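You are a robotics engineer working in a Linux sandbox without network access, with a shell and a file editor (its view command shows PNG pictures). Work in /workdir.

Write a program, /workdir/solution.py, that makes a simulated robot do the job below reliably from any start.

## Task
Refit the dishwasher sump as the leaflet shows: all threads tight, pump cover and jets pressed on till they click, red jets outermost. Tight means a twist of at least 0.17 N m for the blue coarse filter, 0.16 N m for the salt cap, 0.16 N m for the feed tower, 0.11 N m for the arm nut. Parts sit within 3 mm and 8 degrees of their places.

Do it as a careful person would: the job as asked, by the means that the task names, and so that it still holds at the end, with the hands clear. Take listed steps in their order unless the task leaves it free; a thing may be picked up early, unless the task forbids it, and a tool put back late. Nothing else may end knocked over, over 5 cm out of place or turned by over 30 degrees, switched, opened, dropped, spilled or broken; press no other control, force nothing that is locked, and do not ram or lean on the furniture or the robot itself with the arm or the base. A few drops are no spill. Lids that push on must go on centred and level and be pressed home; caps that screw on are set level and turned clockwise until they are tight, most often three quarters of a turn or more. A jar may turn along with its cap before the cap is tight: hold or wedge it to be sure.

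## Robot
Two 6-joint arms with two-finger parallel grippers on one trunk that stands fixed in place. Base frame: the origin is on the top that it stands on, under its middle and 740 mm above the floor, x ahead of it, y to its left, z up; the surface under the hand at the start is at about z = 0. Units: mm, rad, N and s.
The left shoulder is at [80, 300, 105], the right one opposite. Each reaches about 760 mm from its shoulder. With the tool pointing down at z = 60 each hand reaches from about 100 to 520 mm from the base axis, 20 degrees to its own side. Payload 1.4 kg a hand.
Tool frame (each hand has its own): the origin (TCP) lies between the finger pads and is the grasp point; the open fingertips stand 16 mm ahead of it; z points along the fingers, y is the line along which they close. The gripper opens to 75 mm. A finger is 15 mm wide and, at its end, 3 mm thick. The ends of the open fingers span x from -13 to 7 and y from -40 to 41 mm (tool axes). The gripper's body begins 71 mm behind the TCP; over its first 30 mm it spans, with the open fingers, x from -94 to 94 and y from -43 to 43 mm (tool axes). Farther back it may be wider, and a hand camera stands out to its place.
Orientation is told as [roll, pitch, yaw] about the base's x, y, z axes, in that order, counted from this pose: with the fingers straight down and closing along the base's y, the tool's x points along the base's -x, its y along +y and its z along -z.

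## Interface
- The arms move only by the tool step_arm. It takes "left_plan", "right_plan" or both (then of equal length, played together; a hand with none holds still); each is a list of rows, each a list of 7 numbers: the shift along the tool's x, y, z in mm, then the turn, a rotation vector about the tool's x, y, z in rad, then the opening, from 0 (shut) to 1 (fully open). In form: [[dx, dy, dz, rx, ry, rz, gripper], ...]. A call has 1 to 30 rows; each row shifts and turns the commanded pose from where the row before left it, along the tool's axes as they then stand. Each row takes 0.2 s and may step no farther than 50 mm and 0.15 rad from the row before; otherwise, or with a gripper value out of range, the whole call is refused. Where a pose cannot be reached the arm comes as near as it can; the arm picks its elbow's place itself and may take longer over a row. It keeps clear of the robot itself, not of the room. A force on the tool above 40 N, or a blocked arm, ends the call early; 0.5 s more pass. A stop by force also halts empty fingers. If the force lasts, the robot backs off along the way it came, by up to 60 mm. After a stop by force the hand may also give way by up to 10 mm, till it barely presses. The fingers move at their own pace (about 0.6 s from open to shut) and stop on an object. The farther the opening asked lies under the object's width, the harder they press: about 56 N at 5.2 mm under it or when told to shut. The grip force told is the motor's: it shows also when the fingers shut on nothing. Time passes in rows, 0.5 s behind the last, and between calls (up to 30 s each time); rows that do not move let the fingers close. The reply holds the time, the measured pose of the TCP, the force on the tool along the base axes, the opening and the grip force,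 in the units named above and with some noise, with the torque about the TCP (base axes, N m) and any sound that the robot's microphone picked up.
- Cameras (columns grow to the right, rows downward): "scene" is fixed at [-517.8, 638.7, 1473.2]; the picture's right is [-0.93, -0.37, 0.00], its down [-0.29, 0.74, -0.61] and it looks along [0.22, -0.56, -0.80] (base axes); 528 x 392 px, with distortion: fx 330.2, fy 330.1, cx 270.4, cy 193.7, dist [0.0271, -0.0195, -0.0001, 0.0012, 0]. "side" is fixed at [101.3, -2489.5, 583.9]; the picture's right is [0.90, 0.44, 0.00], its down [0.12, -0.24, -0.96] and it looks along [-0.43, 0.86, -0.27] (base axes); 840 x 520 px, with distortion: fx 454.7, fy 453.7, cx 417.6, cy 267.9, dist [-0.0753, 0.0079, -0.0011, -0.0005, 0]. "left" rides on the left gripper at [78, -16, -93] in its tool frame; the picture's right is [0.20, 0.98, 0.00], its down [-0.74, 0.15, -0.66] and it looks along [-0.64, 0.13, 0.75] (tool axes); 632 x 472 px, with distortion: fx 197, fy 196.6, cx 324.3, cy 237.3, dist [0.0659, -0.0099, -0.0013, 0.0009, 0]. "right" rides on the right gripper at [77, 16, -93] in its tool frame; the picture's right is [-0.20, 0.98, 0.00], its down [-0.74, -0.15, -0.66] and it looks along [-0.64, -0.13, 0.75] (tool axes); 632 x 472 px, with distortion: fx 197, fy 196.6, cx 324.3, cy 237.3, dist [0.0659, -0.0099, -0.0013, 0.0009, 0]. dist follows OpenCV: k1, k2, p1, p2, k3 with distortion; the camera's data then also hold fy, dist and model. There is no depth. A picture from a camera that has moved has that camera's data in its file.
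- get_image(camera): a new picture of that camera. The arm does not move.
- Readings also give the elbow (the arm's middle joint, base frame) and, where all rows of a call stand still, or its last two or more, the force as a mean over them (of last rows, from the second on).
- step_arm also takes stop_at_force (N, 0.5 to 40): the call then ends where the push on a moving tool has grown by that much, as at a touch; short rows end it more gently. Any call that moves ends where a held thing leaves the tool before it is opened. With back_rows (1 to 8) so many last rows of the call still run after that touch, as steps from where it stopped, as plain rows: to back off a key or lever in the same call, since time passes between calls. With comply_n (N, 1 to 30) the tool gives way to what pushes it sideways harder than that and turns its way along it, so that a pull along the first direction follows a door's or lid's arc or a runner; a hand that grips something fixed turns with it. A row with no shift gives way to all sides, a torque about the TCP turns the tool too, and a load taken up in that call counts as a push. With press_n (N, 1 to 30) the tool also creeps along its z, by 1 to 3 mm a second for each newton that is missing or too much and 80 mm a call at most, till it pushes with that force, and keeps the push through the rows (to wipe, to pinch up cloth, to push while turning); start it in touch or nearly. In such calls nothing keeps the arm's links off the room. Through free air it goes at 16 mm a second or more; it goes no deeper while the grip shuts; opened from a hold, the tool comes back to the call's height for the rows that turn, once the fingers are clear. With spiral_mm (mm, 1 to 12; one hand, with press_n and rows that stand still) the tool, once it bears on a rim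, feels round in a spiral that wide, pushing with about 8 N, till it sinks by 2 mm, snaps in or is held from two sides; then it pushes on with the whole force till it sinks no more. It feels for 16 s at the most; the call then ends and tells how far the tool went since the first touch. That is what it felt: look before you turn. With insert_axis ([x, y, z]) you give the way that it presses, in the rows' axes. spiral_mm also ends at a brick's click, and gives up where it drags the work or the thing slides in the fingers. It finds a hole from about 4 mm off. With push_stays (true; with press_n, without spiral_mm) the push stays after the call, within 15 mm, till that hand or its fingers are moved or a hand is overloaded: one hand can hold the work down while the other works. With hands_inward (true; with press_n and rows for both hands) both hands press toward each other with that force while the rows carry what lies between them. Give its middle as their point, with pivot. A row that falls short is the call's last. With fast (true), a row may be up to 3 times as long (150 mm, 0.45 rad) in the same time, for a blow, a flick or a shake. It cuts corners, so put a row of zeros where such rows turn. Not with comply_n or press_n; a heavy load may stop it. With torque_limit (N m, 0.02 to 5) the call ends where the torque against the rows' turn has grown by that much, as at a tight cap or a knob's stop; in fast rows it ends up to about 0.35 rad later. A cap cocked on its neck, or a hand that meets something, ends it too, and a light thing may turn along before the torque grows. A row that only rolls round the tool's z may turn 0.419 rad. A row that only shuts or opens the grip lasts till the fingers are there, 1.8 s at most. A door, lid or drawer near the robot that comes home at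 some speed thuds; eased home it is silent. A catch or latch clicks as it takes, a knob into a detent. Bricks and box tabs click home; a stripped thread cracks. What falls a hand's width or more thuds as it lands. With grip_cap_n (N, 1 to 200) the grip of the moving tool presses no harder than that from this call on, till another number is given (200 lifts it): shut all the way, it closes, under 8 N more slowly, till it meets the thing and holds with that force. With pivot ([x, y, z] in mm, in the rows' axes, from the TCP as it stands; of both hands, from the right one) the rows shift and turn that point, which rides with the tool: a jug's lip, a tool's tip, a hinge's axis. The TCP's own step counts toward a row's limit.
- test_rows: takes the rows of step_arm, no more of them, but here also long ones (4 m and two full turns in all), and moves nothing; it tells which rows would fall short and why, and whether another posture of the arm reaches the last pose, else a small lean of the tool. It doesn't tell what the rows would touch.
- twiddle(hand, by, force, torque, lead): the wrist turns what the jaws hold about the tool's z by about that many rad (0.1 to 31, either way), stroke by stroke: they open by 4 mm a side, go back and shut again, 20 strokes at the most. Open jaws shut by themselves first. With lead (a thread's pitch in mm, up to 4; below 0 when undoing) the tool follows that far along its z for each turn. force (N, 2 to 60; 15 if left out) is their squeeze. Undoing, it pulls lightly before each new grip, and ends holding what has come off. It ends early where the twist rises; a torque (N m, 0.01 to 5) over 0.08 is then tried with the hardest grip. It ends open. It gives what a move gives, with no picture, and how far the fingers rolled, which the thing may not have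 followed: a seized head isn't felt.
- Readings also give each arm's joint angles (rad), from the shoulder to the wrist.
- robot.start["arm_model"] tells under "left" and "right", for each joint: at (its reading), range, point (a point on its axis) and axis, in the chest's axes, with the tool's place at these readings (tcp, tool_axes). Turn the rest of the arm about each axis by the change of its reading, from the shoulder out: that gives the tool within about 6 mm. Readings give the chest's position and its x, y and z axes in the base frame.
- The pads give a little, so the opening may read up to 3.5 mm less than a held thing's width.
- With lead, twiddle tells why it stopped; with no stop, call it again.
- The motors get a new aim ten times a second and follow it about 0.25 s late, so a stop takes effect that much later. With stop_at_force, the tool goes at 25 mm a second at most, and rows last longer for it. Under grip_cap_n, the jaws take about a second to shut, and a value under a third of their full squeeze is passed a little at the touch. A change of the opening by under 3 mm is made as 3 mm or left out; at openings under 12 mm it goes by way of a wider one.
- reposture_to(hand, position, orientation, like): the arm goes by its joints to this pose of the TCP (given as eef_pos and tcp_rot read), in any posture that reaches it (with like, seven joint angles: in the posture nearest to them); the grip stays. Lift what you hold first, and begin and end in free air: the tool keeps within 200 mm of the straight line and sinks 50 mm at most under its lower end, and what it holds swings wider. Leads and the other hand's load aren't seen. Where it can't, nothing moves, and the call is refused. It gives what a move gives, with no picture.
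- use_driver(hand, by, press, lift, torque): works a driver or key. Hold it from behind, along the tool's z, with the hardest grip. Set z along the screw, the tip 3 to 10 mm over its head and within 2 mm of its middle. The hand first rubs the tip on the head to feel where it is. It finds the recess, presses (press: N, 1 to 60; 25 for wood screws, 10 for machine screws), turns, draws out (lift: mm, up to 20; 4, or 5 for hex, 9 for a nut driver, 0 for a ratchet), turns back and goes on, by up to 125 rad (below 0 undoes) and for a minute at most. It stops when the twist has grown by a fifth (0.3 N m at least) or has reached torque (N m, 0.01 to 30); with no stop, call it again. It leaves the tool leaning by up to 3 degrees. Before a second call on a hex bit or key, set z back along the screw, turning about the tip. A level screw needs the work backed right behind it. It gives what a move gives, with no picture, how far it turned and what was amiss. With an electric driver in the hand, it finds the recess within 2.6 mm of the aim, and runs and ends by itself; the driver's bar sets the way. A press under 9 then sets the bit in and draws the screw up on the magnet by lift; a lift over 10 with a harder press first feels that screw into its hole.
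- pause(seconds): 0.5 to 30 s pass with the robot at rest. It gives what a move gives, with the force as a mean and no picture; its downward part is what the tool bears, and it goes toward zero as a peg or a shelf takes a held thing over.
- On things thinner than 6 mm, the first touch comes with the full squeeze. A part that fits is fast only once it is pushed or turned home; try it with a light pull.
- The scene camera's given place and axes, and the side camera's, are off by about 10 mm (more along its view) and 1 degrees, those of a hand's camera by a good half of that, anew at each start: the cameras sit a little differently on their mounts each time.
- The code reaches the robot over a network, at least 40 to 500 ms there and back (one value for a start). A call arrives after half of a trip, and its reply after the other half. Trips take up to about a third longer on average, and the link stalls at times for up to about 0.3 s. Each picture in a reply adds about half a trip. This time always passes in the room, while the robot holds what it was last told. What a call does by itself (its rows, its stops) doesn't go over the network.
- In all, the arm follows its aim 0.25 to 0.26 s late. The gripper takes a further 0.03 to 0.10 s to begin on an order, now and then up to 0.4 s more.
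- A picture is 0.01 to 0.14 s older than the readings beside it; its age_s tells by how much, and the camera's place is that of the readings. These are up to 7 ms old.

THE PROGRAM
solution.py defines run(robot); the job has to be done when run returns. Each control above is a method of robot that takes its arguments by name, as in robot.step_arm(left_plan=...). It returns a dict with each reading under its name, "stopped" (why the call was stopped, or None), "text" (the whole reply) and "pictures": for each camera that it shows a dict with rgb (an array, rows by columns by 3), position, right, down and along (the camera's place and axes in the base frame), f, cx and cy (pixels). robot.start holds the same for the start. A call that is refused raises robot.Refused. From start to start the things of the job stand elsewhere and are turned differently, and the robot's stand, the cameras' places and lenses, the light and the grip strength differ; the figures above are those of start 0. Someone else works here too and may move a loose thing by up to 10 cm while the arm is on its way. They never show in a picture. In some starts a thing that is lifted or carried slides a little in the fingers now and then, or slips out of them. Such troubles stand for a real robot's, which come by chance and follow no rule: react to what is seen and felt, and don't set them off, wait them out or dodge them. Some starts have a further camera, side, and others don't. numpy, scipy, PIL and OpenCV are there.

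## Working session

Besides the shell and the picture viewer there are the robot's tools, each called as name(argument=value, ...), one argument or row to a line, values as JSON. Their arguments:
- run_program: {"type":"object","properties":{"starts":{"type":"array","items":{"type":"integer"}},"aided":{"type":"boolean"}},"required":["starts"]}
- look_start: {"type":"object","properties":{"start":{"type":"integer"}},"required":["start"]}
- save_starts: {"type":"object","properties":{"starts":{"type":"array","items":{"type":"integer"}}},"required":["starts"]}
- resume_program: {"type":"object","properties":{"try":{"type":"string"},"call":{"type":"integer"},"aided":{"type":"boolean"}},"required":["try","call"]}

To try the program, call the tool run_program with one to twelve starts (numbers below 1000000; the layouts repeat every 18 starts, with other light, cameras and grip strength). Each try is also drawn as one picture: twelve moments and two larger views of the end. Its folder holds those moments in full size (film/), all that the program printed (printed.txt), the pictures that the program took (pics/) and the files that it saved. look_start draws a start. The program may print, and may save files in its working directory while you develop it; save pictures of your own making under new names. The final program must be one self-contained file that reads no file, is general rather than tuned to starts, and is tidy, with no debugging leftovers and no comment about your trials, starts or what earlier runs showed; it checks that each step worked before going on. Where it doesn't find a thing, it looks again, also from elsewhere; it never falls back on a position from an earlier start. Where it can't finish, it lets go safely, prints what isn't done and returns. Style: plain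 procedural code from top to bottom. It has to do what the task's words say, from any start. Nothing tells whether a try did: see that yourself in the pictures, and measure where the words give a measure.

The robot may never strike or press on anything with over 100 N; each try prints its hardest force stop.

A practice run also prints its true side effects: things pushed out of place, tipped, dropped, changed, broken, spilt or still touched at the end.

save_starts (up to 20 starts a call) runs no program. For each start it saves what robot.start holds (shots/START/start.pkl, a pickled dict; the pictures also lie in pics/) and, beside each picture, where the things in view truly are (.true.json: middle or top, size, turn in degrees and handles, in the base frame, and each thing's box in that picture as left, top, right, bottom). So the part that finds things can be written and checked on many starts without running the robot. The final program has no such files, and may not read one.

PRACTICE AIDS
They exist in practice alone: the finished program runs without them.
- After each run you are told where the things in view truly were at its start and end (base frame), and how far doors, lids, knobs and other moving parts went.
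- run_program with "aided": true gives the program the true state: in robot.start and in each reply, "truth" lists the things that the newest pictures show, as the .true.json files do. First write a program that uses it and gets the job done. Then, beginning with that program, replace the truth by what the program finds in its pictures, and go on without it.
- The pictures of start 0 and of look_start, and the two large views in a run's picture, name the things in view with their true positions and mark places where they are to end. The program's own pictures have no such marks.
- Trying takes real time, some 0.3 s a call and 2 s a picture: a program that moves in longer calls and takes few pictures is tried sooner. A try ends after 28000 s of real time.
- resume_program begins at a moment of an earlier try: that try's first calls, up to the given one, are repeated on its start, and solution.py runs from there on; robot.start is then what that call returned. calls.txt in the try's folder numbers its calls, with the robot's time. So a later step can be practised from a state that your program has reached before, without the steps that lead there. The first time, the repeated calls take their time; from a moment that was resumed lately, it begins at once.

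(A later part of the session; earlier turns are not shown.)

```bash
cd /workdir; python dev/jets.py 021 64:160 73:-40 77:160 79:60; cat dev/stub.py; cat dev/harness.py; sed -n 1,400p src/g_finding.py
```

```text
import os; os.environ['OPENBLAS_NUM_THREADS']='1'; os.environ['OMP_NUM_THREADS']='1'
import sys; sys.path.insert(0,'/workdir/dev')
from harness import run
from dbg import *
import j_job, traceback, resource
from j_job import *
TN={'impeller':'pump impeller','coarse filter':'blue coarse filter','bearing ring':'yellow bearing ring'}
def fmt(x):
    if isinstance(x,(float,np.floating)): return '%.2f'%x
    if isinstance(x,np.ndarray): return '['+' '.join('%.1f'%v for v in x.ravel())+']'
    if isinstance(x,(list,tuple)): return '('+' '.join(map(fmt,x))+')'
    return str(x)
class Logger(Spy):
    def __init__(s,robot): Spy.__init__(s,robot); s.k=0; s.last=[]; s.t0=time.time(); s.cur='x'; os.makedirs('snaps',exist_ok=True)
    def note_truth(s,r):
        if r.get('truth'):
            s.last=r['truth']
            for t in s.last:
                if t['name']=='dishwasher sump': s.sump=t
    def note(s,*a):
        if isinstance(a[0],str) and a[0]=='PART': s.cur=a[1].replace(' ','_'); a=a+('call',s.n,'t',s.t,'wall',time.time()-s.t0,'cpu',time.process_time(),'MB',resource.getrusage(0).ru_maxrss//1024)
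        s.say(*map(fmt,a))
        if a[0]=='SETBACK':
            s.sb=s.__dict__.get('sb',0)+1
            if s.sb>10: raise SystemError('too many setbacks')
        if time.time()-s.t0>5400 and a[0]=='SETBACK': raise SystemError('too long')
    def snap(s,job,view,part,T,label):
        s.k+=1; im=overlay(view,[(part.shape,T)],apply(T,part.middle),max(70,3.2*min(part.size,100)),220)
        cv2.putText(im,'%d %s p%d'%(s.k,label,s.pics),(3,12),0,0.4,(0,0,0),3); cv2.putText(im,'%d %s p%d'%(s.k,label,s.pics),(3,12),0,0.4,(255,255,0),1)
        cv2.imwrite('snaps/%03d_%s.jpg'%(s.k,s.cur),im[...,::-1])
        if s.last and hasattr(s,'sump') and s.__dict__.get('sump'):
            su=s.sump; S=frame(turns(2,np.radians((su['yaw']+180)%180-90)),[*su['centre'][:2],0]); mine=apply(S@inverse(job.sump),apply(T,part.middle))
            ts=[t for t in s.last if t['name']==TN.get(part.name,part.name)]
            if ts:
                t=min(ts,key=lambda t:norm(t['centre']-mine)); s.say('      #%d p%d %s: mine-true'%(s.k,s.pics,label),fmt(mine-t['centre']),'true',t['centre'],'tilt',t.get('tilt'),'yaw',t['yaw'],t.get('foot_top_z'))
                return
        s.say('      #%d p%d %s'%(s.k,s.pics,label))
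    def keep(s,job):
        d=dict(job.__dict__); d.pop('robot'); pickle.dump(Record(**d),open(f'job{s.n}.pkl','wb')); s.say('KEEP',s.n)
    def resumed(s,job):
        if s.start['t']==0: return job
        w=open('/workdir/tmp/resume.txt').read().split('\n'); f,n=w[0].split(); job=pickle.load(open(f,'rb')); job.robot=s; s.n=int(n)
        for p in job.parts:
            for k,v in new_part(*PARTS[0]).__dict__.items(): p.__dict__.setdefault(k,v)
        exec('\n'.join(w[1:]),globals(),dict(job=job,start=s.start)); return job
    def __getattr__(s,m):
        if m in ('sump',): raise AttributeError(m)
        return Spy.__getattr__(s,m)
def run(robot):
    L=Logger(robot)
    try: j_job.run(L)
    except Exception: L.say(traceback.format_exc()); print(traceback.format_exc()[-500:])
    L.note('PART','end')
from f_motion import *

# ---------------------------------------------------------------- finding loose parts

# Name, shape, colour, brightness against the bench, and the tilts in degrees at which the part rests.
PARTS = [("flat sieve", "sieve", "grey", (-.8, .1), (0, 180)),
         ("salt strainer", "strainer", "grey", (-.35, .9), (0, 90, 180)),
         ("impeller", "impeller", "grey", (-.3, .9), (0, 113)),
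         ("fine filter", "fine filter", "grey", (-.7, .15), (0, 90)),
         ("pump cover", "pump cover", "grey", (-.1, .9), (0, 90, 180)),
         ("salt cap", "salt cap", "grey", (-1.5, -.3), (0, 90, 180)),
         ("coarse filter", "coarse filter", "blue", (-2, 2), (0, 82, 180)),
         ("feed tower", "tower", "grey", (-.6, .4), (0, 91)),
         ("bearing ring", "ring", "yellow", (-2, 2), (0,)),
         ("spray arm", "spray arm", "grey", (-.5, .5), (0,)),
         ("arm nut", "nut", "grey", (-1.5, -.25), (0, 90, 180))]
PARTS += [(colour + " jet", "jet", colour, (-2, 2), (0, 90, 134, 180)) for colour in ("green", "red") for _ in range(2)]
SURE = 0.5


def skin_points(shape, count):
    """Points spread evenly over the surface of a shape's first solid, with their normals."""
    profile = shape[0].profile
    steps = np.diff(profile, axis=0)
    ends = np.r_[0, np.cumsum(norm(steps) * (profile[1:, 0] + profile[:-1, 0]))]
    at = (np.arange(count) + 0.5) / count * ends[-1]
    r, z = [np.interp(at, ends, c)[:, None] for c in profile.T]
    out, step = turns(2, 2.39996 * np.arange(count))[:, :, 0], unit(steps)[np.searchsorted(ends, at) - 1]
    return r * out + z * UP, step[:, 1:] * out - step[:, :1] * UP


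def new_part(name, kind, colour, shade, tilts):
    shape = SHAPES[kind]
    outline = outline_points(shape, 24)
    wings = [np.linspace(a, b, 8) * 0.95 for s in shape if s.kind == "hull" for a, b in s.edges if norm(b - a) > 50]
    skin = np.vstack([skin_points(shape, 12 if wings else 48)[0], *wings])
    middle = UP * outline[:, 2].max() / 2
    return Record(name=name, kind=kind, shape=shape, colour=colour, shade=shade, tilts=np.radians(tilts), outline=outline,
                  skin=skin, middle=middle, size=norm(outline - middle).max(), T=None, score=0., places=[],
                  seated=False, fast=False, setbacks=0, failed=[], nipple=0., presses=0,
                  twist=0., firm=0, checked=False, idle=[0.06])


def colour_features(view):
    """Yellowness, greenness and brightness of each pixel."""
    red, green, blue = np.moveaxis(np.log(cv2.GaussianBlur(view.rgb.astype(np.float32), (0, 0), 0.7) + 12), -1, 0)
    return np.stack([(red + green) / 2 - blue, green - red, (red + green + blue) / 3], -1)


def sample(picture, uv):
    return picture[uv[..., 1].round().astype(int).clip(0, picture.shape[0] - 1),
                   uv[..., 0].round().astype(int).clip(0, picture.shape[1] - 1)].astype(float)


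def shown(view, P, others=()):
    seen = in_picture(view, project(view, P))
    seen[seen] = unhidden(P[seen], view.T[:3, 3], [*view.blockers, *others])
    return seen


def learn_grey(job, arm, views):
    """Takes the sump's steel plate as what grey looks like to this hand's camera."""
    plate = apply(job.sump, [(x, y, PLATE_TOP) for x in range(-80, 81, 10) for y in range(-120, 121, 10)])
    seen = [sample(colour_features(v), project(v, plate[shown(v, plate)])) for v in views if v.arm is arm]
    if sum(map(len, seen)) > 50:
        arm.grey = np.median(np.vstack(seen), 0)[:2]


def colour_map(view, colour):
    """How much each pixel, from 0 to 1, has a colour."""
    if view.colours is None:
        features = colour_features(view)
        yellow, green = np.moveaxis(features[..., :2] - view.arm.grey, -1, 0)
        evidence = {"grey": np.minimum.reduce([(0.2 - yellow) / 0.16, (yellow + 0.4) / 0.2, (0.3 - abs(green + 0.03)) / 0.2]),
                    "blue": (-0.42 - yellow) / 0.25, "red": (-0.52 - green) / 0.3,
                    "green": np.minimum(green - 0.22, yellow + 0.25) / 0.2,
                    "yellow": np.minimum((yellow - 0.66) / 0.2, (green + 0.42) / 0.2)}
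        hidden = np.pad(np.zeros(np.subtract(yellow.shape, 2), np.uint8), 1, constant_values=1)
        for solid in view.blockers[0][0]:
            corners = project(view, apply(view.tool, solid.points))
            cv2.fillConvexPoly(hidden, cv2.convexHull(corners[corners[:, 0] > -999].astype(np.int32)), 1)
        view.colours = {k: np.where(hidden, 0.3, (e + 0.5).clip(0, 1)).astype(np.float16) for k, e in evidence.items()}
        view.colours["brightness"] = features[..., 2].astype(np.float16)
    return view.colours[colour]


def ground(job, P):
    """Height of what lies under points: the bench, the board, its peg or the sump's plate."""
    x, y, _ = np.moveaxis(apply(inverse(job.board), P), -1, 0)
    plate = (abs(apply(inverse(job.sump), P)[..., :2]) < (91, 139)).all(-1)
    peg, board = np.hypot(x - PEG.at[0], y - PEG.at[1]) < 15, (abs(x + 42) < 148) & (abs(y) < 420)
    return np.select([plate, peg, board], [PLATE_TOP, 21., BOARD_TOP], 0.)


def rested(job, part, T):
    """The poses raised or lowered until the part touches the ground."""
    P = apply(T, part.outline)
    return shifted(T, (ground(job, P) - P[..., 2]).max(-1)[..., None] * UP)


def resting_turns(part):
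    """Ways that a part may be turned: resting on level ground, or leaning on the board's edge."""
    if part.kind == "spray arm":
        return turns(2, np.arange(30) * np.pi / 30)
    count = 24 if part.kind == "tower" else 12
    return np.vstack([turns(2, np.arange(n) * 2 * np.pi / n) @ turns(1, tilt)
                      for tilt, n in [(t, count if np.sin(t) > 0.1 else 1) for t in part.tilts] + [(0.38, 4)]])


def silhouette(view, part, T):
    """Points on a part, and points that show just outside its outline, in its frame."""
    eye = apply(inverse(T), view.T[:3, 3])
    sight = unit(part.middle - eye)
    across = unit(np.cross(sight, (0.48, 0.6, 0.64)))
    ring = turns(2, np.arange(16) * np.pi / 8)[:, :2, 0] @ (across, np.cross(sight, across))
    offsets = part.outline - eye
    corners = part.outline[((offsets / (offsets @ sight)[:, None].clip(20)) @ ring.T).argmax(0)]
    outside = corners + max(3.5, 2.5 * norm(eye) / view.f[0]) * ring
    return part.skin, np.vstack([outside + (np.roll(outside, 1, 0) - outside) * t for t in (0, .33, .67)])


def colour_contrast(view, part, T, poses):
    """For poses near T, how much more of the part's colour lies inside its outline than round it."""
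    inside, outside = [sample(colour_map(view, part.colour), project(view, apply(poses, P)))
                       for P in silhouette(view, part, T)]
    return inside.mean(-1) - outside.mean(-1)


def climb(job, view, part, T, steps, rng):
    """Slides and turns a resting pose to where the colour contrast is highest."""
    for step in steps:
        moves = rng.standard_normal((100, 3)) * step
        moves[0] = 0
        R, middle = turns(2, moves[:, 2] / max(part.size, 40) / 1.5), apply(T, part.middle)
        poses = frame(R @ T[:3, :3], middle + moves * (1, 1, 0) + R @ (T[:3, 3] - middle))
        contrast = colour_contrast(view, part, T, poses)
        T = along_sight(job, view, part, poses[contrast.argmax()])
    return contrast.max(), T


def well_known(job, without):
    return [(p.shape, p.T) for p in job.parts if p is not without and p.T is not None and p.score > SURE]


def mounted(job, without):
    """The sump and what sits on it."""
    return [(SUMP, job.sump)] + [(p.shape, p.T) for p in job.parts if p.seated and p is not without]


def colour_spots(job, views, part, near, within):
    """Places on the bench where the views agree on a patch of the part's colour, the plainest first."""
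    middle, half = (job.board[:2, 3] - (60, -60), (270, 580)) if near is None else (near[:2], within)
    X, Y = np.meshgrid(*[np.arange(a - 24, b + 24, 4.) for a, b in zip(middle - half, middle + half)], indexing="ij")
    P = np.stack([X.ravel(), Y.ravel(), 0 * X.ravel()], 1)
    P[:, 2], size = ground(job, P) + min(part.middle[2], 21), min(part.size, 30)
    weights = np.array([shown(v, P, well_known(job, part)) / norm(P - v.T[:3, 3]) ** 3 for v in views])
    top = (weights * [sample(colour_map(v, part.colour), project(v, P)) for v in views]).sum(0) / (weights.sum(0) + 1e-12)
    patch = np.subtract(*[cv2.GaussianBlur(top.reshape(X.shape), (0, 0), size / n) for n in (8, 3)])
    peaks = ((patch >= cv2.dilate(patch, np.ones((7, 7)))) & (patch > 0.04)).ravel()
    x, y, _ = apply(inverse(job.board), P).T
    peaks &= (np.abs(P[:, :2] - middle) < half).all(1) & ((x < 150) | (abs(y) > 230))
    return P[peaks][np.argsort(-patch.ravel()[peaks])]


def along_sight(job, view, part, T):
    """The pose moved along the line of sight until the part rests on the ground."""
    sight = apply(T, part.middle) - view.T[:3, 3]
    return shifted(T, sight * (rested(job, part, T) - T)[2, 3] / min(sight[2], -0.4 * norm(sight)))


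def belief(T, point, spread, axes=np.eye(3)):
    """Information matrix for a pose whose deviations are given at a point of it, along and about some axes."""
    lever = np.kron(np.eye(2), axes.T)
    lever[:3, 3:] = axes.T @ np.cross(np.eye(3), T[:3, :3] @ point).T
    return lever.T @ np.diag(np.asarray(spread, float) ** -2) @ lever


def shading_match(view, part, T):
    """Correlation of the picture's brightness with the light that the sky would cast on the part."""
    P, normals = skin_points(part.shape, 500)
    P, normals = apply(T, P + 0.1 * normals), normals @ T[:3, :3].T
    seen = shown(view, P, [(part.shape, T)])
    P, normals = P[seen], normals[seen]
    sky = np.vstack([UP, unit(turns(2, np.arange(6) * np.pi / 3) @ (1, 0, 0.8))])
    light = np.log(1 + sum(unhidden(P, T[:3, 3] + 1000 * d, [(part.shape, T)]) * (normals @ d).clip(0) for d in sky))
    brightness = sample(colour_map(view, "brightness"), project(view, P))
    if len(P) < 20:
        return 0.
    return np.cov(light, brightness)[0, 1] / np.hypot(light.std() * brightness.std(), 0.02)


def rating(view, part, T, others=()):
    """How well a fitted part matches a view in edges, colour and shading; about 0.6 where it is right."""
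    P, tangent = visible_edges(view, part.shape, T, others)
    if len(P) < 12:
        return 0.
    offset, weight = nearest_edges(edge_profiles(view, *edge_geometry(view, T, P, tangent)[:2], 1.5), 1.5)
    edges = np.mean(np.sqrt(weight) * np.exp(-0.5 * (offset / 0.75) ** 2))
    richness = len(P) * norm(view.T[:3, 3] - T[:3, 3]) / (2 * min(part.size, 60) * view.f[0])
    inside, outside = [np.median(sample(colour_map(view, "brightness"), project(view, apply(T, points))))
                       for points in silhouette(view, part, T)]
    odd = max(part.shade[0] - inside + outside, inside - outside - part.shade[1], 0)
    shading = 0.6 if part.colour == "blue" else shading_match(view, part, T)
    return (edges * min(richness, 2.5) ** 0.2 * min(0.45 + 0.65 * colour_contrast(view, part, T, T), 1)
            * max(1 - odd, 0.5) * (0.75 + 0.33 * shading))


def height_doubt(view, point):
    """By how much, in mm, the height at which a view shows a point may be off."""
    h = error_jacobian(view.arm, point, view.q)[2]
    return float(np.sqrt(h @ view.arm.cov @ h))


def learn_height(job, view, part, T):
    """Corrects an arm's errors by how far a resting part seems to float, and returns the part's pose after that."""
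    arm, J = view.arm, error_jacobian(view.arm, T[:3, 3], view.q)
    gain = arm.cov @ J[2] / (J[2] @ arm.cov @ J[2] + 2.5 ** 2)
    change = gain * (rested(job, part, T) - T)[2, 3]
    arm.errors, arm.cov = arm.errors + change, arm.cov - np.outer(gain, J[2] @ arm.cov)
    return nudged(T, J @ change)


def fit_resting(job, views, part, T, others, seed):
    """Fits a part that lies on the ground; on level ground it takes a tilt at which the part can rest."""
    reaches = (10, 5, 3) if part.size > 50 else (6, 3)
    doubt = height_doubt(views[0], T[:3, 3])
    prior = belief(T, part.middle, [6 + doubt] * 3 + [.2] * 3)
    T = fit(views, part.shape, T, prior, others, 4 * (seed % 2), reaches, seed=seed).T
    tilt = angle_between(T[:3, 2], UP)
    rest = part.tilts[np.abs(part.tilts - tilt).argmin()]
    level = np.ptp(ground(job, apply(T, part.outline) + 9 * np.array([EX, -EX, EY, -EY])[:, None])) == 0
    snug = abs(rest - tilt) < (0.35 if level else 0.12) or np.hypot(*(T[:2, 3] - apply(job.board, PEG.at)[:2])) < 10
    if snug:
        T = swung(T, apply(T, part.middle), unit(np.cross(UP, T[:3, 2])) * (rest - tilt))
    prior = belief(T, part.middle, [4 + doubt, 4 + doubt, doubt + (1 if level else 5)] + [.015 if snug else .1] * 2 + [.1])
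    found = fit(views, part.shape, along_sight(job, views[0], part, T), prior, others, reaches=(3,), start=T)
    singly = [fit([v], part.shape, found.T, [1] * 3 + [.004] * 3, others, reaches=(3,)) if views[1:] else found for v in views]
    likelihood = 1 if snug else 0.8 if level else 0.95
    found.score = likelihood * np.mean([rating(v, part, f.T, others) for v, f in zip(views, singly)])
    return found


def seek(job, views, part, near=None, within=0, fits=3):
    """Poses at which the views show a part, the likeliest first. Views of one place are fitted together."""
    others = mounted(job, part) + [([BOARD], job.board)]
    Rs, rng, found = resting_turns(part), np.random.default_rng(0), []
    step = min(4 + part.size / 3, 22)
    spots = [spot for spot in colour_spots(job, views, part, near, within) if not taken(job, part, spot[None], 4)]
    for spot in spots[:16]:
        around = spot + min(part.size, 70) * np.array([EX, -EX, EY, -EY, UP / 2, 0 * UP])
        worth = [shown(v, around, others[:1]).mean() ** 3 / norm(v.T[:3, 3] - spot) for v in views]
        showing = [views[i] for i in np.argsort(worth)[::-1][:1 if near is None else 2] if worth[i] > 0.4 * max(worth)]
        if not showing:
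            continue
        poses = rested(job, part, frame(Rs, spot - Rs @ part.middle))
        guesses = [climb(job, showing[0], part, T, [step], rng) for T in poses]
        guesses = guesses[:1] + sorted(guesses[1:], key=lambda g: -g[0])[:2 * fits]
        guesses = [climb(job, showing[0], part, T, [step, step / 2, step / 4], rng) for _, T in guesses]
        guesses = guesses[:1] + sorted(guesses[1:], key=lambda g: -g[0])[:fits]
        found += [(fit_resting(job, showing, part, T, others, 1), showing) for contrast, T in guesses if contrast > 0.3]
    if near is not None and part.T is not None and norm(apply(part.T, part.middle) - near) < 10:
        found += [(fit_resting(job, views, part, part.T, others, seed), views) for seed in (0, 1)]
    found.sort(key=lambda f: -f[0].score)
    again = [fit_resting(job, showing, part, f.T, others, seed) for f, showing in found[:3] for seed in (2, 3)]
    found = sorted([f for f, _ in found] + again, key=lambda f: -f.score)
    return [f for f in found if not taken(job, part, apply(f.T, part.skin), 0)]


def fit_all_turns(job, views, part, found):
    """Fits a part anew, where it was found, from every way that it may be turned; returns the best fit."""
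    Rs, others = resting_turns(part), mounted(job, part) + [([BOARD], job.board)]
    fits = [fit_resting(job, views, part, T, others, 0) for T in frame(Rs, apply(found.T, part.middle) - Rs @ part.middle)]
    return max([found] + [f for f in fits if not taken(job, part, apply(f.T, part.skin), 0)], key=lambda f: f.score)


def taken(job, part, points, margin):
    """Whether the towel, an arm's foot, or another part that was seen well, is where the points are."""
    known = well_known(job, part) + [([TOWEL], job.board), (POSTS, np.eye(4))]
    return np.mean(clearance(points[:, None], 0, known, floor=False) < margin) > 0.3


def find_parts(job, views, parts):
    """Finds the parts, those that are easiest to tell first, and notes where else each might be."""
    for part in parts:
        part.T, part.score = None, 0.
    found = {}
    for part in sorted(parts, key=lambda p: (-p.size * (p.kind != "fine filter") - 12 * (p.kind == "jet"))):
        earlier = [f for f in found.get(part.name, []) if not taken(job, part, apply(f.T, part.skin), 3)]
        found[part.name] = earlier or seek(job, views, part, fits=6 if part.size > 50 else 3)
        part.places = [apply(f.T, part.middle) for f in found[part.name]]
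        if part.places:
            part.T, part.score = found[part.name][0].T, found[part.name][0].score
```

View /workdir/tmp/a.png

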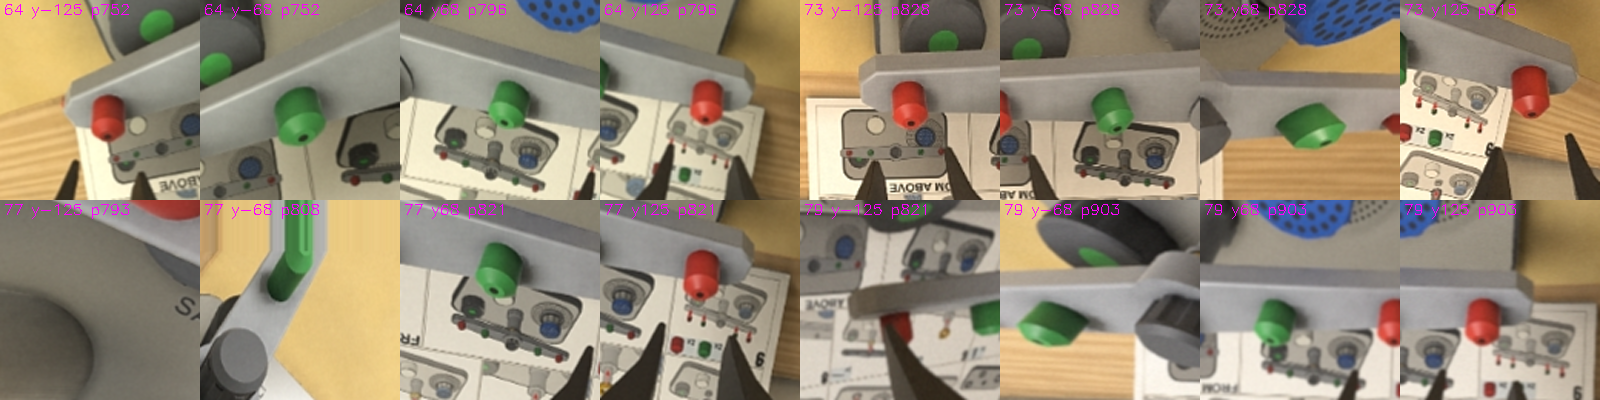

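```bash
cd /workdir; ls runs/021_start77 runs/021_start77/film; python - <<'E'
import cv2,glob,os,numpy as np
fs=sorted(glob.glob('runs/021_start77/pics/*.png'),key=lambda f:int(os.path.basename(f).split('_')[0]))
print([os.path.basename(f) for f in fs[-16:]])
ims=[]
for f in fs[-16:]:
    im=cv2.resize(cv2.imread(f),(400,300)); cv2.putText(im,os.path.basename(f),(5,20),0,0.6,(0,0,255),2); ims.append(im)
cv2.imwrite('tmp/a.png',np.vstack([np.hstack(ims[i:i+4]) for i in range(0,16,4)]))
E
```

```text
runs/021_start77:
calls.txt
film
film.png
pics
printed.txt
solution.py

runs/021_start77/film:
00_0s.png
01_66s.png
02_113s.png
03_158s.png
04_218s.png
05_304s.png
06_470s.png
07_647s.png
08_800s.png
09_934s.png
10_1157s.png
11_1329s.png
['762_left.png', '764_left.png', '771_left.png', '778_left.png', '781_right.png', '783_right.png', '787_left.png', '789_left.png', '793_left.png', '797_left.png', '802_left.png', '808_left.png', '810_left.png', '812_left.png', '814_left.png', '821_left.png']
```

View /workdir/tmp/a.png

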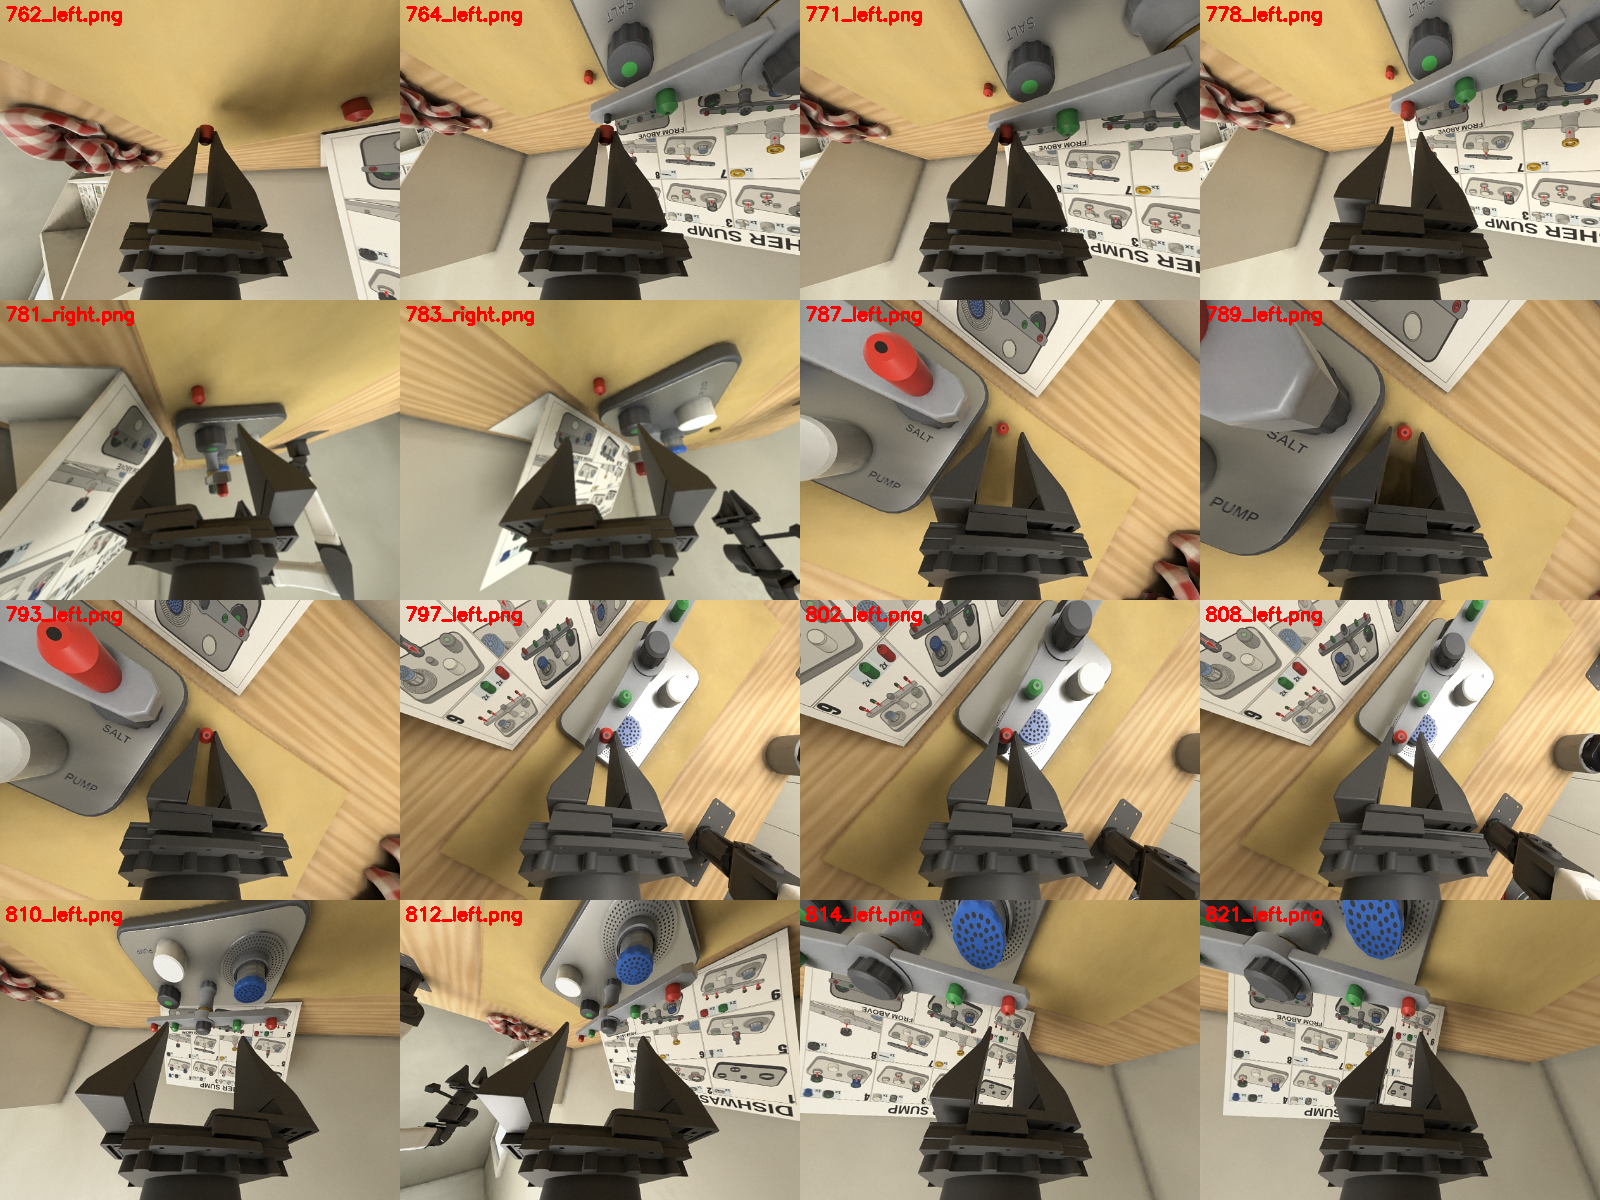

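```bash
cd /workdir; cat src/e_room.py; cat dev/sb.py | head -30; cp dev/stub.py solution.py
```

```text
from d_robot import *

# ---------------------------------------------------------------- keeping clear

BOARD = box((-190, -420, -5), (106, 420, BOARD_TOP))
PEG = stud(14, BOARD_TOP, 21, -147, 235)
LEAFLET = hull([(x, y, z) for y in (-275, 275) for x, z in ((135, 0), (300, 265), (400, 265), (400, 0))])
TOWEL = box((-190, -700, 0), (130, -505, 85))
POSTS = [stud(60, 0, 60), stud(30, 0, 900), stud(55, 0, 150, 60, 300), stud(55, 0, 150, 60, -300)]


def fixtures(job):
    return [(SUMP, job.sump), ([BOARD, PEG, LEAFLET, TOWEL], job.board), (POSTS, np.eye(4))]


def solid_distance(solid, P):
    """A lower bound on the distance of points from a solid whose hollows are filled; below 0 inside."""
    if solid.kind == "hull":
        return (P @ solid.planes[:, :3].T + solid.planes[:, 3]).max(-1)
    r, z = np.hypot(P[:, 0] - solid.at[0], P[:, 1] - solid.at[1]), P[:, 2]
    return np.min([np.maximum(r - max(r0, r1), np.maximum(z0 - z, z - z1))
                   for (r0, z0), (r1, z1) in zip(solid.profile, solid.profile[1:]) if z1 > z0], 0)


def clearance(P, radii, obstacles, floor=True):
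    """For each set of balls, its least distance from the obstacles, told up to 25 mm."""
    flat, radii = P.reshape(-1, 3), np.broadcast_to(radii, P.shape[:-1]).ravel()
    least = np.minimum(flat[:, 2] - radii, 25) if floor else np.full(len(flat), 25.)
    order = np.argsort(flat[:, 1])
    across, margin = flat[order, 1], 25 + radii.max(initial=0)
    for shape, T in obstacles:
        for solid in shape:
            corners = apply(T, outline_points([solid]))
            low, high = corners.min(0) - margin, corners.max(0) + margin
            near = order[np.searchsorted(across, low[1]):np.searchsorted(across, high[1])]
            near = near[((flat[near] > low) & (flat[near] < high)).all(1)]
            distance = solid_distance(solid, (flat[near] - T[:3, 3]) @ T[:3, :3])
            least[near] = np.minimum(least[near], distance - radii[near])
    return least.reshape(P.shape[:-1]).min(-1)


def outline_points(shape, count=12):
    """Points whose convex hull is about that of the shape."""
    ring = turns(2, np.arange(count) * 2 * np.pi / count)[:, :, 0]
    return np.vstack([s.points if s.kind == "hull" else
                      np.vstack([s.at + r * ring + z * UP for r, z in s.profile if r > 0]) for s in shape])


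def hand_balls(arm, width):
    """Balls, in the tool frame, that stand for the fingers, the gripper's body, the camera and the wrist."""
    balls = []
    for z, back, thick in [(15.5, -5, 2.6), (9, -9, 3.6), (2, -15, 4.8), (-6, -21, 6), (-15, -29, 7.5), (-27, -41, 13),
                           (-40, -54, 18.5), (-54, -70, 24.5)]:
        for x in np.linspace(7.5, back, 2 + int((7.5 - back) / 16)):
            balls += [(x, side * (width / 2 + y), z, 0.02 * (15.5 - z)) for side in (1, -1) for y in (0, thick)]
    half = max(43, width / 2 + 25) - 8
    balls += [(x, y, -71 if x < -50 else -68, 11) for x in np.linspace(-86, 0, 6) for y in np.linspace(-half, half, 5)]
    balls += [(x, -16 * arm.side + y, z, 13) for x, z in ((85, -85), (65, -104), (92, -106), (35, -115)) for y in (-13, 13)]
    balls += [(-44, 0, z, 40) for z in (-105, -140, -175, -210)]
    balls = np.array(balls)
    return balls[:, :3], balls[:, 3]


def self_clearance(arm, q, T):
    """Distance of the hand from its own upper arm and foot, the trunk, the other arm at rest and the beam under both."""
    balls = np.array([(10, 25, 3, 13), (10, -25, 3, 13), (82, -16 * arm.side, -130, 18), (-44, 0, -130, 40),
                      (-44, 0, -215, 40)] + [(x, y, -64, 17) for x in (-85, -2) for y in (-53, 53)])
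    P, points = apply(T, balls[:, :3]), forward(arm.base, q)[1]
    least = norm(np.maximum(np.abs(P) - (45, 402, 55), 0))
    other = arm.base - 600 * arm.side * EY
    for a, b, radius in ((points[..., 1:2, :], points[..., 2:3, :], 47), (arm.base, arm.base + 64 * UP, 59),
                         (0 * UP, 900 * UP, 20), (other, other + 380 * UP, 72)):
        t = (((P - a) * (b - a)).sum(-1) / ((b - a) ** 2).sum(-1)).clip(0, 1)
        least = np.minimum(least, norm(P - a - t[..., None] * (b - a)) - radius)
    return (least - balls[:, 3]).min(-1)


def ease(arm, T):
    """How far tool poses are from the arm's limits, in rad; below 0 where it cannot take them."""
    q = joints_to(arm, T)
    return np.minimum(joint_room(q), 0.03 + self_clearance(arm, q, T) / 100)
import sys,re
# sb.py run start pattern before after [nth]
run,s,pat,b,a=sys.argv[1:6]; L=[l for l in open(f'/workdir/runs/{run}_start{s}/log.txt').read().split('\n') if not re.match(r'    sump 0|  ! \d+ t \S+ stops so far: \d+$',l)]
idx=[i for i,l in enumerate(L) if re.search(pat,l)]
if len(sys.argv)>6: idx=[idx[int(k)] for k in sys.argv[6].split(',')]
last=-1
for i in idx:
    for k in range(max(i-int(b),last+1,0),min(i+int(a)+1,len(L))): print(re.sub(r' wall.*','',L[k])[:190]); last=k
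    print('--')
```

run_program(
  starts=[65,87,79,59,61],
  aided=true,
)

```text
start 65: the program ran to its end; ended at 1392 s after 730 calls; force stops 0; side effects: none; picture: runs/022_start65/film.png
truly, at the start (base frame, mm): pump impeller middle [249.0, -175.0, 25.0], turned 25.0 degrees; flat sieve middle [433.0, 245.0, 19.0], turned -90.0 degrees; fine filter middle [438.0, 355.0, 32.0], turned -90.0 degrees; salt strainer middle [343.0, -205.0, 24.0], turned -90.0 degrees; spray arm middle [203.0, 67.0, 22.0], turned -110.0 degrees; pump cover middle [229.0, -345.0, 28.0], turned 114.0 degrees; blue coarse filter middle [332.0, 401.0, 37.0], turned 114.0 degrees; salt cap middle [360.0, -336.0, 27.0], turned 11.0 degrees; feed tower middle [418.0, 417.0, 28.0], turned 149.0 degrees; arm nut middle [251.0, 356.0, 21.0], turned -27.0 degrees; red jet middle [392.0, -170.0, 20.0], turned 118.0 degrees; green jet middle [501.0, -372.0, 20.0], turned 4.0 degrees; green jet middle [355.0, -245.0, 20.0], turned -173.0 degrees; red jet middle [297.0, -272.0, 20.0], turned 67.0 degrees; dishwasher sump middle [400.0, 10.0, 32.0], turned -90.0 degrees; red tea towel middle [366.0, -581.0, 25.0], its own corners [[510.0, -597.0, 1.0], [363.0, -517.0, 3.0], [269.0, -660.0, 1.0], [381.0, -652.0, 1.0]], 21% lying open
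truly, at the end (base frame, mm): pump impeller middle [349.0, -42.0, 49.0], turned 3.0 degrees; flat sieve middle [382.0, 92.0, 43.0], turned -110.0 degrees; fine filter middle [383.0, 92.0, 56.0], turned -157.0 degrees; salt strainer middle [436.0, -90.0, 48.0], turned -95.0 degrees; yellow bearing ring middle [423.0, 10.0, 102.0], turned -153.0 degrees; spray arm middle [422.0, 10.0, 119.0], turned -89.0 degrees; pump cover middle [348.0, -42.0, 52.0], turned -166.0 degrees; blue coarse filter middle [382.0, 92.0, 63.0], turned 115.0 degrees; salt cap middle [436.0, -90.0, 51.0], turned 107.0 degrees; feed tower middle [422.0, 10.0, 87.0], turned -161.0 degrees; arm nut middle [422.0, 10.0, 135.0], turned -91.0 degrees; red jet middle [424.0, -114.0, 131.0], turned 116.0 degrees; green jet middle [421.0, 78.0, 131.0], turned 57.0 degrees; green jet middle [423.0, -57.0, 131.0], turned -162.0 degrees; red jet middle [421.0, 135.0, 131.0], turned 111.0 degrees; red tea towel middle [366.0, -581.0, 25.0], its own corners [[510.0, -597.0, 1.0], [363.0, -517.0, 3.0], [269.0, -660.0, 1.0], [381.0, -652.0, 1.0]], 21% lying open
The sump is refitted. Twists in N m: salt cap 0.72, coarse filter 0.47, feed tower 0.65, arm nut 0.66

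start 87: the program ran to its end; ended at 1424 s after 800 calls; force stops 0; side effects: none; picture: runs/022_start87/film.png
truly, at the start (base frame, mm): pump impeller middle [176.0, 99.0, 14.0], turned -16.0 degrees; flat sieve middle [433.0, 345.0, 19.0], turned -90.0 degrees; fine filter middle [440.0, 488.0, 32.0], turned -130.0 degrees; salt strainer middle [350.0, -93.0, 24.0], turned 100.0 degrees; yellow bearing ring middle [253.0, 345.0, 26.0], turned -90.0 degrees; spray arm middle [246.0, 110.0, 24.0], turned -90.0 degrees; pump cover middle [168.0, -132.0, 17.0], turned -127.0 degrees; blue coarse filter middle [345.0, 581.0, 23.0], turned -12.0 degrees; salt cap middle [409.0, -175.0, 27.0], turned -165.0 degrees; feed tower middle [320.0, 457.0, 28.0], turned -91.0 degrees; arm nut middle [194.0, 382.0, 10.0], turned 144.0 degrees; red jet middle [404.0, -102.0, 20.0], turned -89.0 degrees; green jet middle [400.0, -254.0, 20.0], turned 177.0 degrees; green jet middle [298.0, -214.0, 20.0], turned 150.0 degrees; red jet middle [515.0, -117.0, 8.0], turned 92.0 degrees; red tea towel middle [366.0, -481.0, 25.0], its own corners [[510.0, -497.0, 1.0], [363.0, -417.0, 3.0], [269.0, -560.0, 1.0], [381.0, -552.0, 1.0]], 21% lying open
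truly, at the end (base frame, mm): pump impeller middle [348.0, 58.0, 49.0], turned 1.0 degrees; flat sieve middle [382.0, 192.0, 43.0], turned -109.0 degrees; fine filter middle [382.0, 193.0, 56.0], turned -179.0 degrees; salt strainer middle [436.0, 10.0, 48.0], turned 125.0 degrees; yellow bearing ring middle [422.0, 110.0, 102.0], turned -167.0 degrees; spray arm middle [422.0, 110.0, 119.0], turned -92.0 degrees; pump cover middle [348.0, 58.0, 52.0], turned -107.0 degrees; blue coarse filter middle [382.0, 192.0, 63.0], turned -62.0 degrees; salt cap middle [436.0, 11.0, 51.0], turned -90.0 degrees; feed tower middle [422.0, 110.0, 87.0], turned 146.0 degrees; arm nut middle [422.0, 110.0, 135.0], turned 178.0 degrees; red jet middle [417.0, -15.0, 131.0], turned -88.0 degrees; green jet middle [420.0, 42.0, 131.0], turned -145.0 degrees; green jet middle [425.0, 178.0, 131.0], turned -164.0 degrees; red jet middle [427.0, 235.0, 131.0], turned 73.0 degrees; red tea towel middle [366.0, -481.0, 25.0], its own corners [[510.0, -497.0, 1.0], [363.0, -417.0, 3.0], [269.0, -560.0, 1.0], [381.0, -552.0, 1.0]], 21% lying open
feed tower: the hand did not get down to it
feed tower: the hand did not get down to it
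red jet: no hand can take it where it lies
The sump is refitted. Twists in N m: salt cap 0.57, coarse filter 0.65, feed tower 0.64, arm nut 0.28

start 79: the program ran to its end; ended at 1610 s after 771 calls; force stops 0; side effects: none; picture: runs/022_start79/film.png
truly, at the start (base frame, mm): pump impeller middle [162.0, 85.0, 14.0], turned -43.0 degrees; flat sieve middle [433.0, 295.0, 19.0], turned -90.0 degrees; fine filter middle [403.0, 390.0, 32.0], turned -173.0 degrees; salt strainer middle [399.0, -123.0, 24.0], turned -135.0 degrees; spray arm middle [246.0, 60.0, 24.0], turned -90.0 degrees; pump cover middle [172.0, -84.0, 17.0], turned 2.0 degrees; blue coarse filter middle [294.0, 459.0, 37.0], turned -37.0 degrees; salt cap middle [479.0, -350.0, 27.0], turned -159.0 degrees; feed tower middle [502.0, 470.0, 27.0], turned 47.0 degrees; arm nut middle [148.0, 312.0, 10.0], turned 9.0 degrees; red jet middle [456.0, -105.0, 20.0], turned 26.0 degrees; green jet middle [401.0, -170.0, 20.0], turned -90.0 degrees; red jet middle [410.0, -378.0, 9.0], turned -36.0 degrees; dishwasher sump middle [400.0, 60.0, 32.0], turned -90.0 degrees; red tea towel middle [366.0, -531.0, 25.0], its own corners [[510.0, -547.0, 1.0], [363.0, -467.0, 3.0], [269.0, -610.0, 1.0], [381.0, -602.0, 1.0]], 21% lying open; beige work board middle [358.0, 60.0, 11.0], turned -90.0 degrees
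truly, at the end (base frame, mm): pump impeller middle [347.0, 8.0, 49.0], turned -76.0 degrees; flat sieve middle [382.0, 141.0, 43.0], turned -124.0 degrees; fine filter middle [382.0, 141.0, 56.0], turned 149.0 degrees; salt strainer middle [435.0, -40.0, 48.0], turned -129.0 degrees; yellow bearing ring middle [421.0, 59.0, 102.0], turned -153.0 degrees; spray arm middle [422.0, 59.0, 119.0], turned -91.0 degrees; pump cover middle [347.0, 8.0, 52.0], turned 30.0 degrees; blue coarse filter middle [382.0, 142.0, 63.0], turned -40.0 degrees; salt cap middle [435.0, -41.0, 51.0], turned -50.0 degrees; feed tower middle [421.0, 59.0, 87.0], turned -72.0 degrees; arm nut middle [421.0, 59.0, 135.0], turned -145.0 degrees; red jet middle [420.0, -66.0, 131.0], turned 63.0 degrees; green jet middle [421.0, -9.0, 131.0], turned -66.0 degrees; green jet middle [423.0, 127.0, 131.0], turned -169.0 degrees; red jet middle [423.0, 184.0, 131.0], turned 56.0 degrees; red tea towel middle [366.0, -531.0, 25.0], its own corners [[510.0, -547.0, 1.0], [363.0, -467.0, 3.0], [269.0, -610.0, 1.0], [381.0, -602.0, 1.0]], 21% lying open
The sump is refitted. Twists in N m: salt cap 0.54, coarse filter 0.61, feed tower 0.58, arm nut 0.43

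start 59: the program ran to its end; ended at 1262 s after 711 calls; force stops 0; side effects: none; picture: runs/022_start59/film.png
truly, at the start (base frame, mm): flat sieve middle [341.0, 406.0, 19.0], turned -81.0 degrees; fine filter middle [515.0, 441.0, 28.0], turned 2.0 degrees; salt strainer middle [343.0, -55.0, 24.0], turned -90.0 degrees; yellow bearing ring middle [253.0, 395.0, 26.0], turned -90.0 degrees; spray arm middle [219.0, 177.0, 24.0], turned -90.0 degrees; pump cover middle [272.0, -220.0, 28.0], turned 151.0 degrees; blue coarse filter middle [377.0, 517.0, 37.0], turned -167.0 degrees; salt cap middle [426.0, -273.0, 22.0], turned -164.0 degrees; feed tower middle [532.0, 716.0, 17.0], turned 68.0 degrees; arm nut middle [162.0, 392.0, 10.0], turned 143.0 degrees; red jet middle [458.0, -14.0, 20.0], turned -77.0 degrees; red jet middle [392.0, -139.0, 20.0], turned -171.0 degrees; red tea towel middle [366.0, -431.0, 25.0], its own corners [[510.0, -447.0, 1.0], [363.0, -367.0, 3.0], [269.0, -510.0, 1.0], [381.0, -502.0, 1.0]], 21% lying open; tidy rail middle [256.0, 480.0, -231.0], turned -90.0 degrees; outlet tee middle [346.0, -286.0, -231.0], turned -90.0 degrees; beige work board middle [358.0, 160.0, 11.0], turned -90.0 degrees
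truly, at the end (base frame, mm): flat sieve middle [382.0, 241.0, 43.0], turned -110.0 degrees; fine filter middle [382.0, 242.0, 56.0], turned -27.0 degrees; salt strainer middle [435.0, 59.0, 48.0], turned -62.0 degrees; yellow bearing ring middle [422.0, 159.0, 102.0], turned -152.0 degrees; spray arm middle [422.0, 159.0, 119.0], turned -88.0 degrees; pump cover middle [348.0, 108.0, 52.0], turned -176.0 degrees; blue coarse filter middle [382.0, 242.0, 63.0], turned -146.0 degrees; salt cap middle [436.0, 60.0, 51.0], turned -20.0 degrees; feed tower middle [422.0, 160.0, 87.0], turned 93.0 degrees; arm nut middle [422.0, 160.0, 135.0], turned 92.0 degrees; red jet middle [418.0, 284.0, 131.0], turned 179.0 degrees; green jet middle [419.0, 227.0, 131.0], turned -163.0 degrees; green jet middle [424.0, 91.0, 131.0], turned 164.0 degrees; red jet middle [425.0, 34.0, 131.0], turned -160.0 degrees; red tea towel middle [366.0, -431.0, 25.0], its own corners [[510.0, -447.0, 1.0], [363.0, -367.0, 3.0], [269.0, -510.0, 1.0], [381.0, -502.0, 1.0]], 21% lying open; beige work board middle [358.0, 160.0, 11.0], turned -90.0 degrees
The sump is refitted. Twists in N m: salt cap 0.55, coarse filter 0.89, feed tower 0.68, arm nut 0.45

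start 61: the program ran to its end; ended at 1425 s after 788 calls; force stops 0; side effects: none; picture: runs/022_start61/film.png
truly, at the start (base frame, mm): pump impeller middle [162.0, 85.0, 14.0], turned -43.0 degrees; flat sieve middle [433.0, 295.0, 19.0], turned -90.0 degrees; fine filter middle [403.0, 390.0, 32.0], turned -173.0 degrees; salt strainer middle [399.0, -123.0, 24.0], turned -135.0 degrees; yellow bearing ring middle [253.0, 295.0, 26.0], turned -90.0 degrees; spray arm middle [246.0, 60.0, 24.0], turned -90.0 degrees; pump cover middle [172.0, -84.0, 17.0], turned 2.0 degrees; blue coarse filter middle [294.0, 459.0, 37.0], turned -37.0 degrees; salt cap middle [479.0, -350.0, 27.0], turned -159.0 degrees; feed tower middle [502.0, 470.0, 27.0], turned 47.0 degrees; arm nut middle [148.0, 312.0, 10.0], turned 9.0 degrees; red jet middle [456.0, -105.0, 20.0], turned 26.0 degrees; green jet middle [401.0, -170.0, 20.0], turned -90.0 degrees; red jet middle [410.0, -378.0, 9.0], turned -36.0 degrees; dishwasher sump middle [400.0, 60.0, 32.0], turned -90.0 degrees; red tea towel middle [366.0, -531.0, 25.0], its own corners [[510.0, -547.0, 1.0], [363.0, -467.0, 3.0], [269.0, -610.0, 1.0], [381.0, -602.0, 1.0]], 21% lying open
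truly, at the end (base frame, mm): pump impeller middle [348.0, 8.0, 49.0], turned -65.0 degrees; flat sieve middle [382.0, 141.0, 43.0], turned -108.0 degrees; fine filter middle [382.0, 142.0, 56.0], turned 144.0 degrees; salt strainer middle [435.0, -40.0, 48.0], turned -137.0 degrees; yellow bearing ring middle [422.0, 59.0, 102.0], turned -166.0 degrees; spray arm middle [422.0, 59.0, 119.0], turned -91.0 degrees; pump cover middle [347.0, 8.0, 52.0], turned -21.0 degrees; blue coarse filter middle [382.0, 142.0, 63.0], turned -38.0 degrees; salt cap middle [435.0, -40.0, 51.0], turned -64.0 degrees; feed tower middle [422.0, 60.0, 87.0], turned -65.0 degrees; arm nut middle [422.0, 60.0, 135.0], turned -117.0 degrees; red jet middle [420.0, -66.0, 131.0], turned -41.0 degrees; green jet middle [421.0, -9.0, 131.0], turned -77.0 degrees; green jet middle [423.0, 127.0, 131.0], turned -173.0 degrees; red jet middle [423.0, 184.0, 131.0], turned 146.0 degrees; red tea towel middle [366.0, -531.0, 25.0], its own corners [[510.0, -547.0, 1.0], [363.0, -467.0, 3.0], [269.0, -610.0, 1.0], [381.0, -602.0, 1.0]], 21% lying open
arm nut: no hand can take it where it lies
The sump is refitted. Twists in N m: salt cap 1.07, coarse filter 0.88, feed tower 0.60, arm nut 0.37
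```

```bash
cd /workdir; cp tmp/solution_021.py solution.py; ls runs | tail -6; grep -n SETBACK runs/022_start*/log* | head -40
```

```text
021_start87
022_start59
022_start61
022_start65
022_start79
022_start87
runs/022_start61/log.txt:437:SETBACK arm nut no hand can take it where it lies
runs/022_start87/log.txt:307:SETBACK feed tower the hand did not get down to it
runs/022_start87/log.txt:323:SETBACK feed tower the hand did not get down to it
runs/022_start87/log.txt:746:SETBACK red jet no hand can take it where it lies
```

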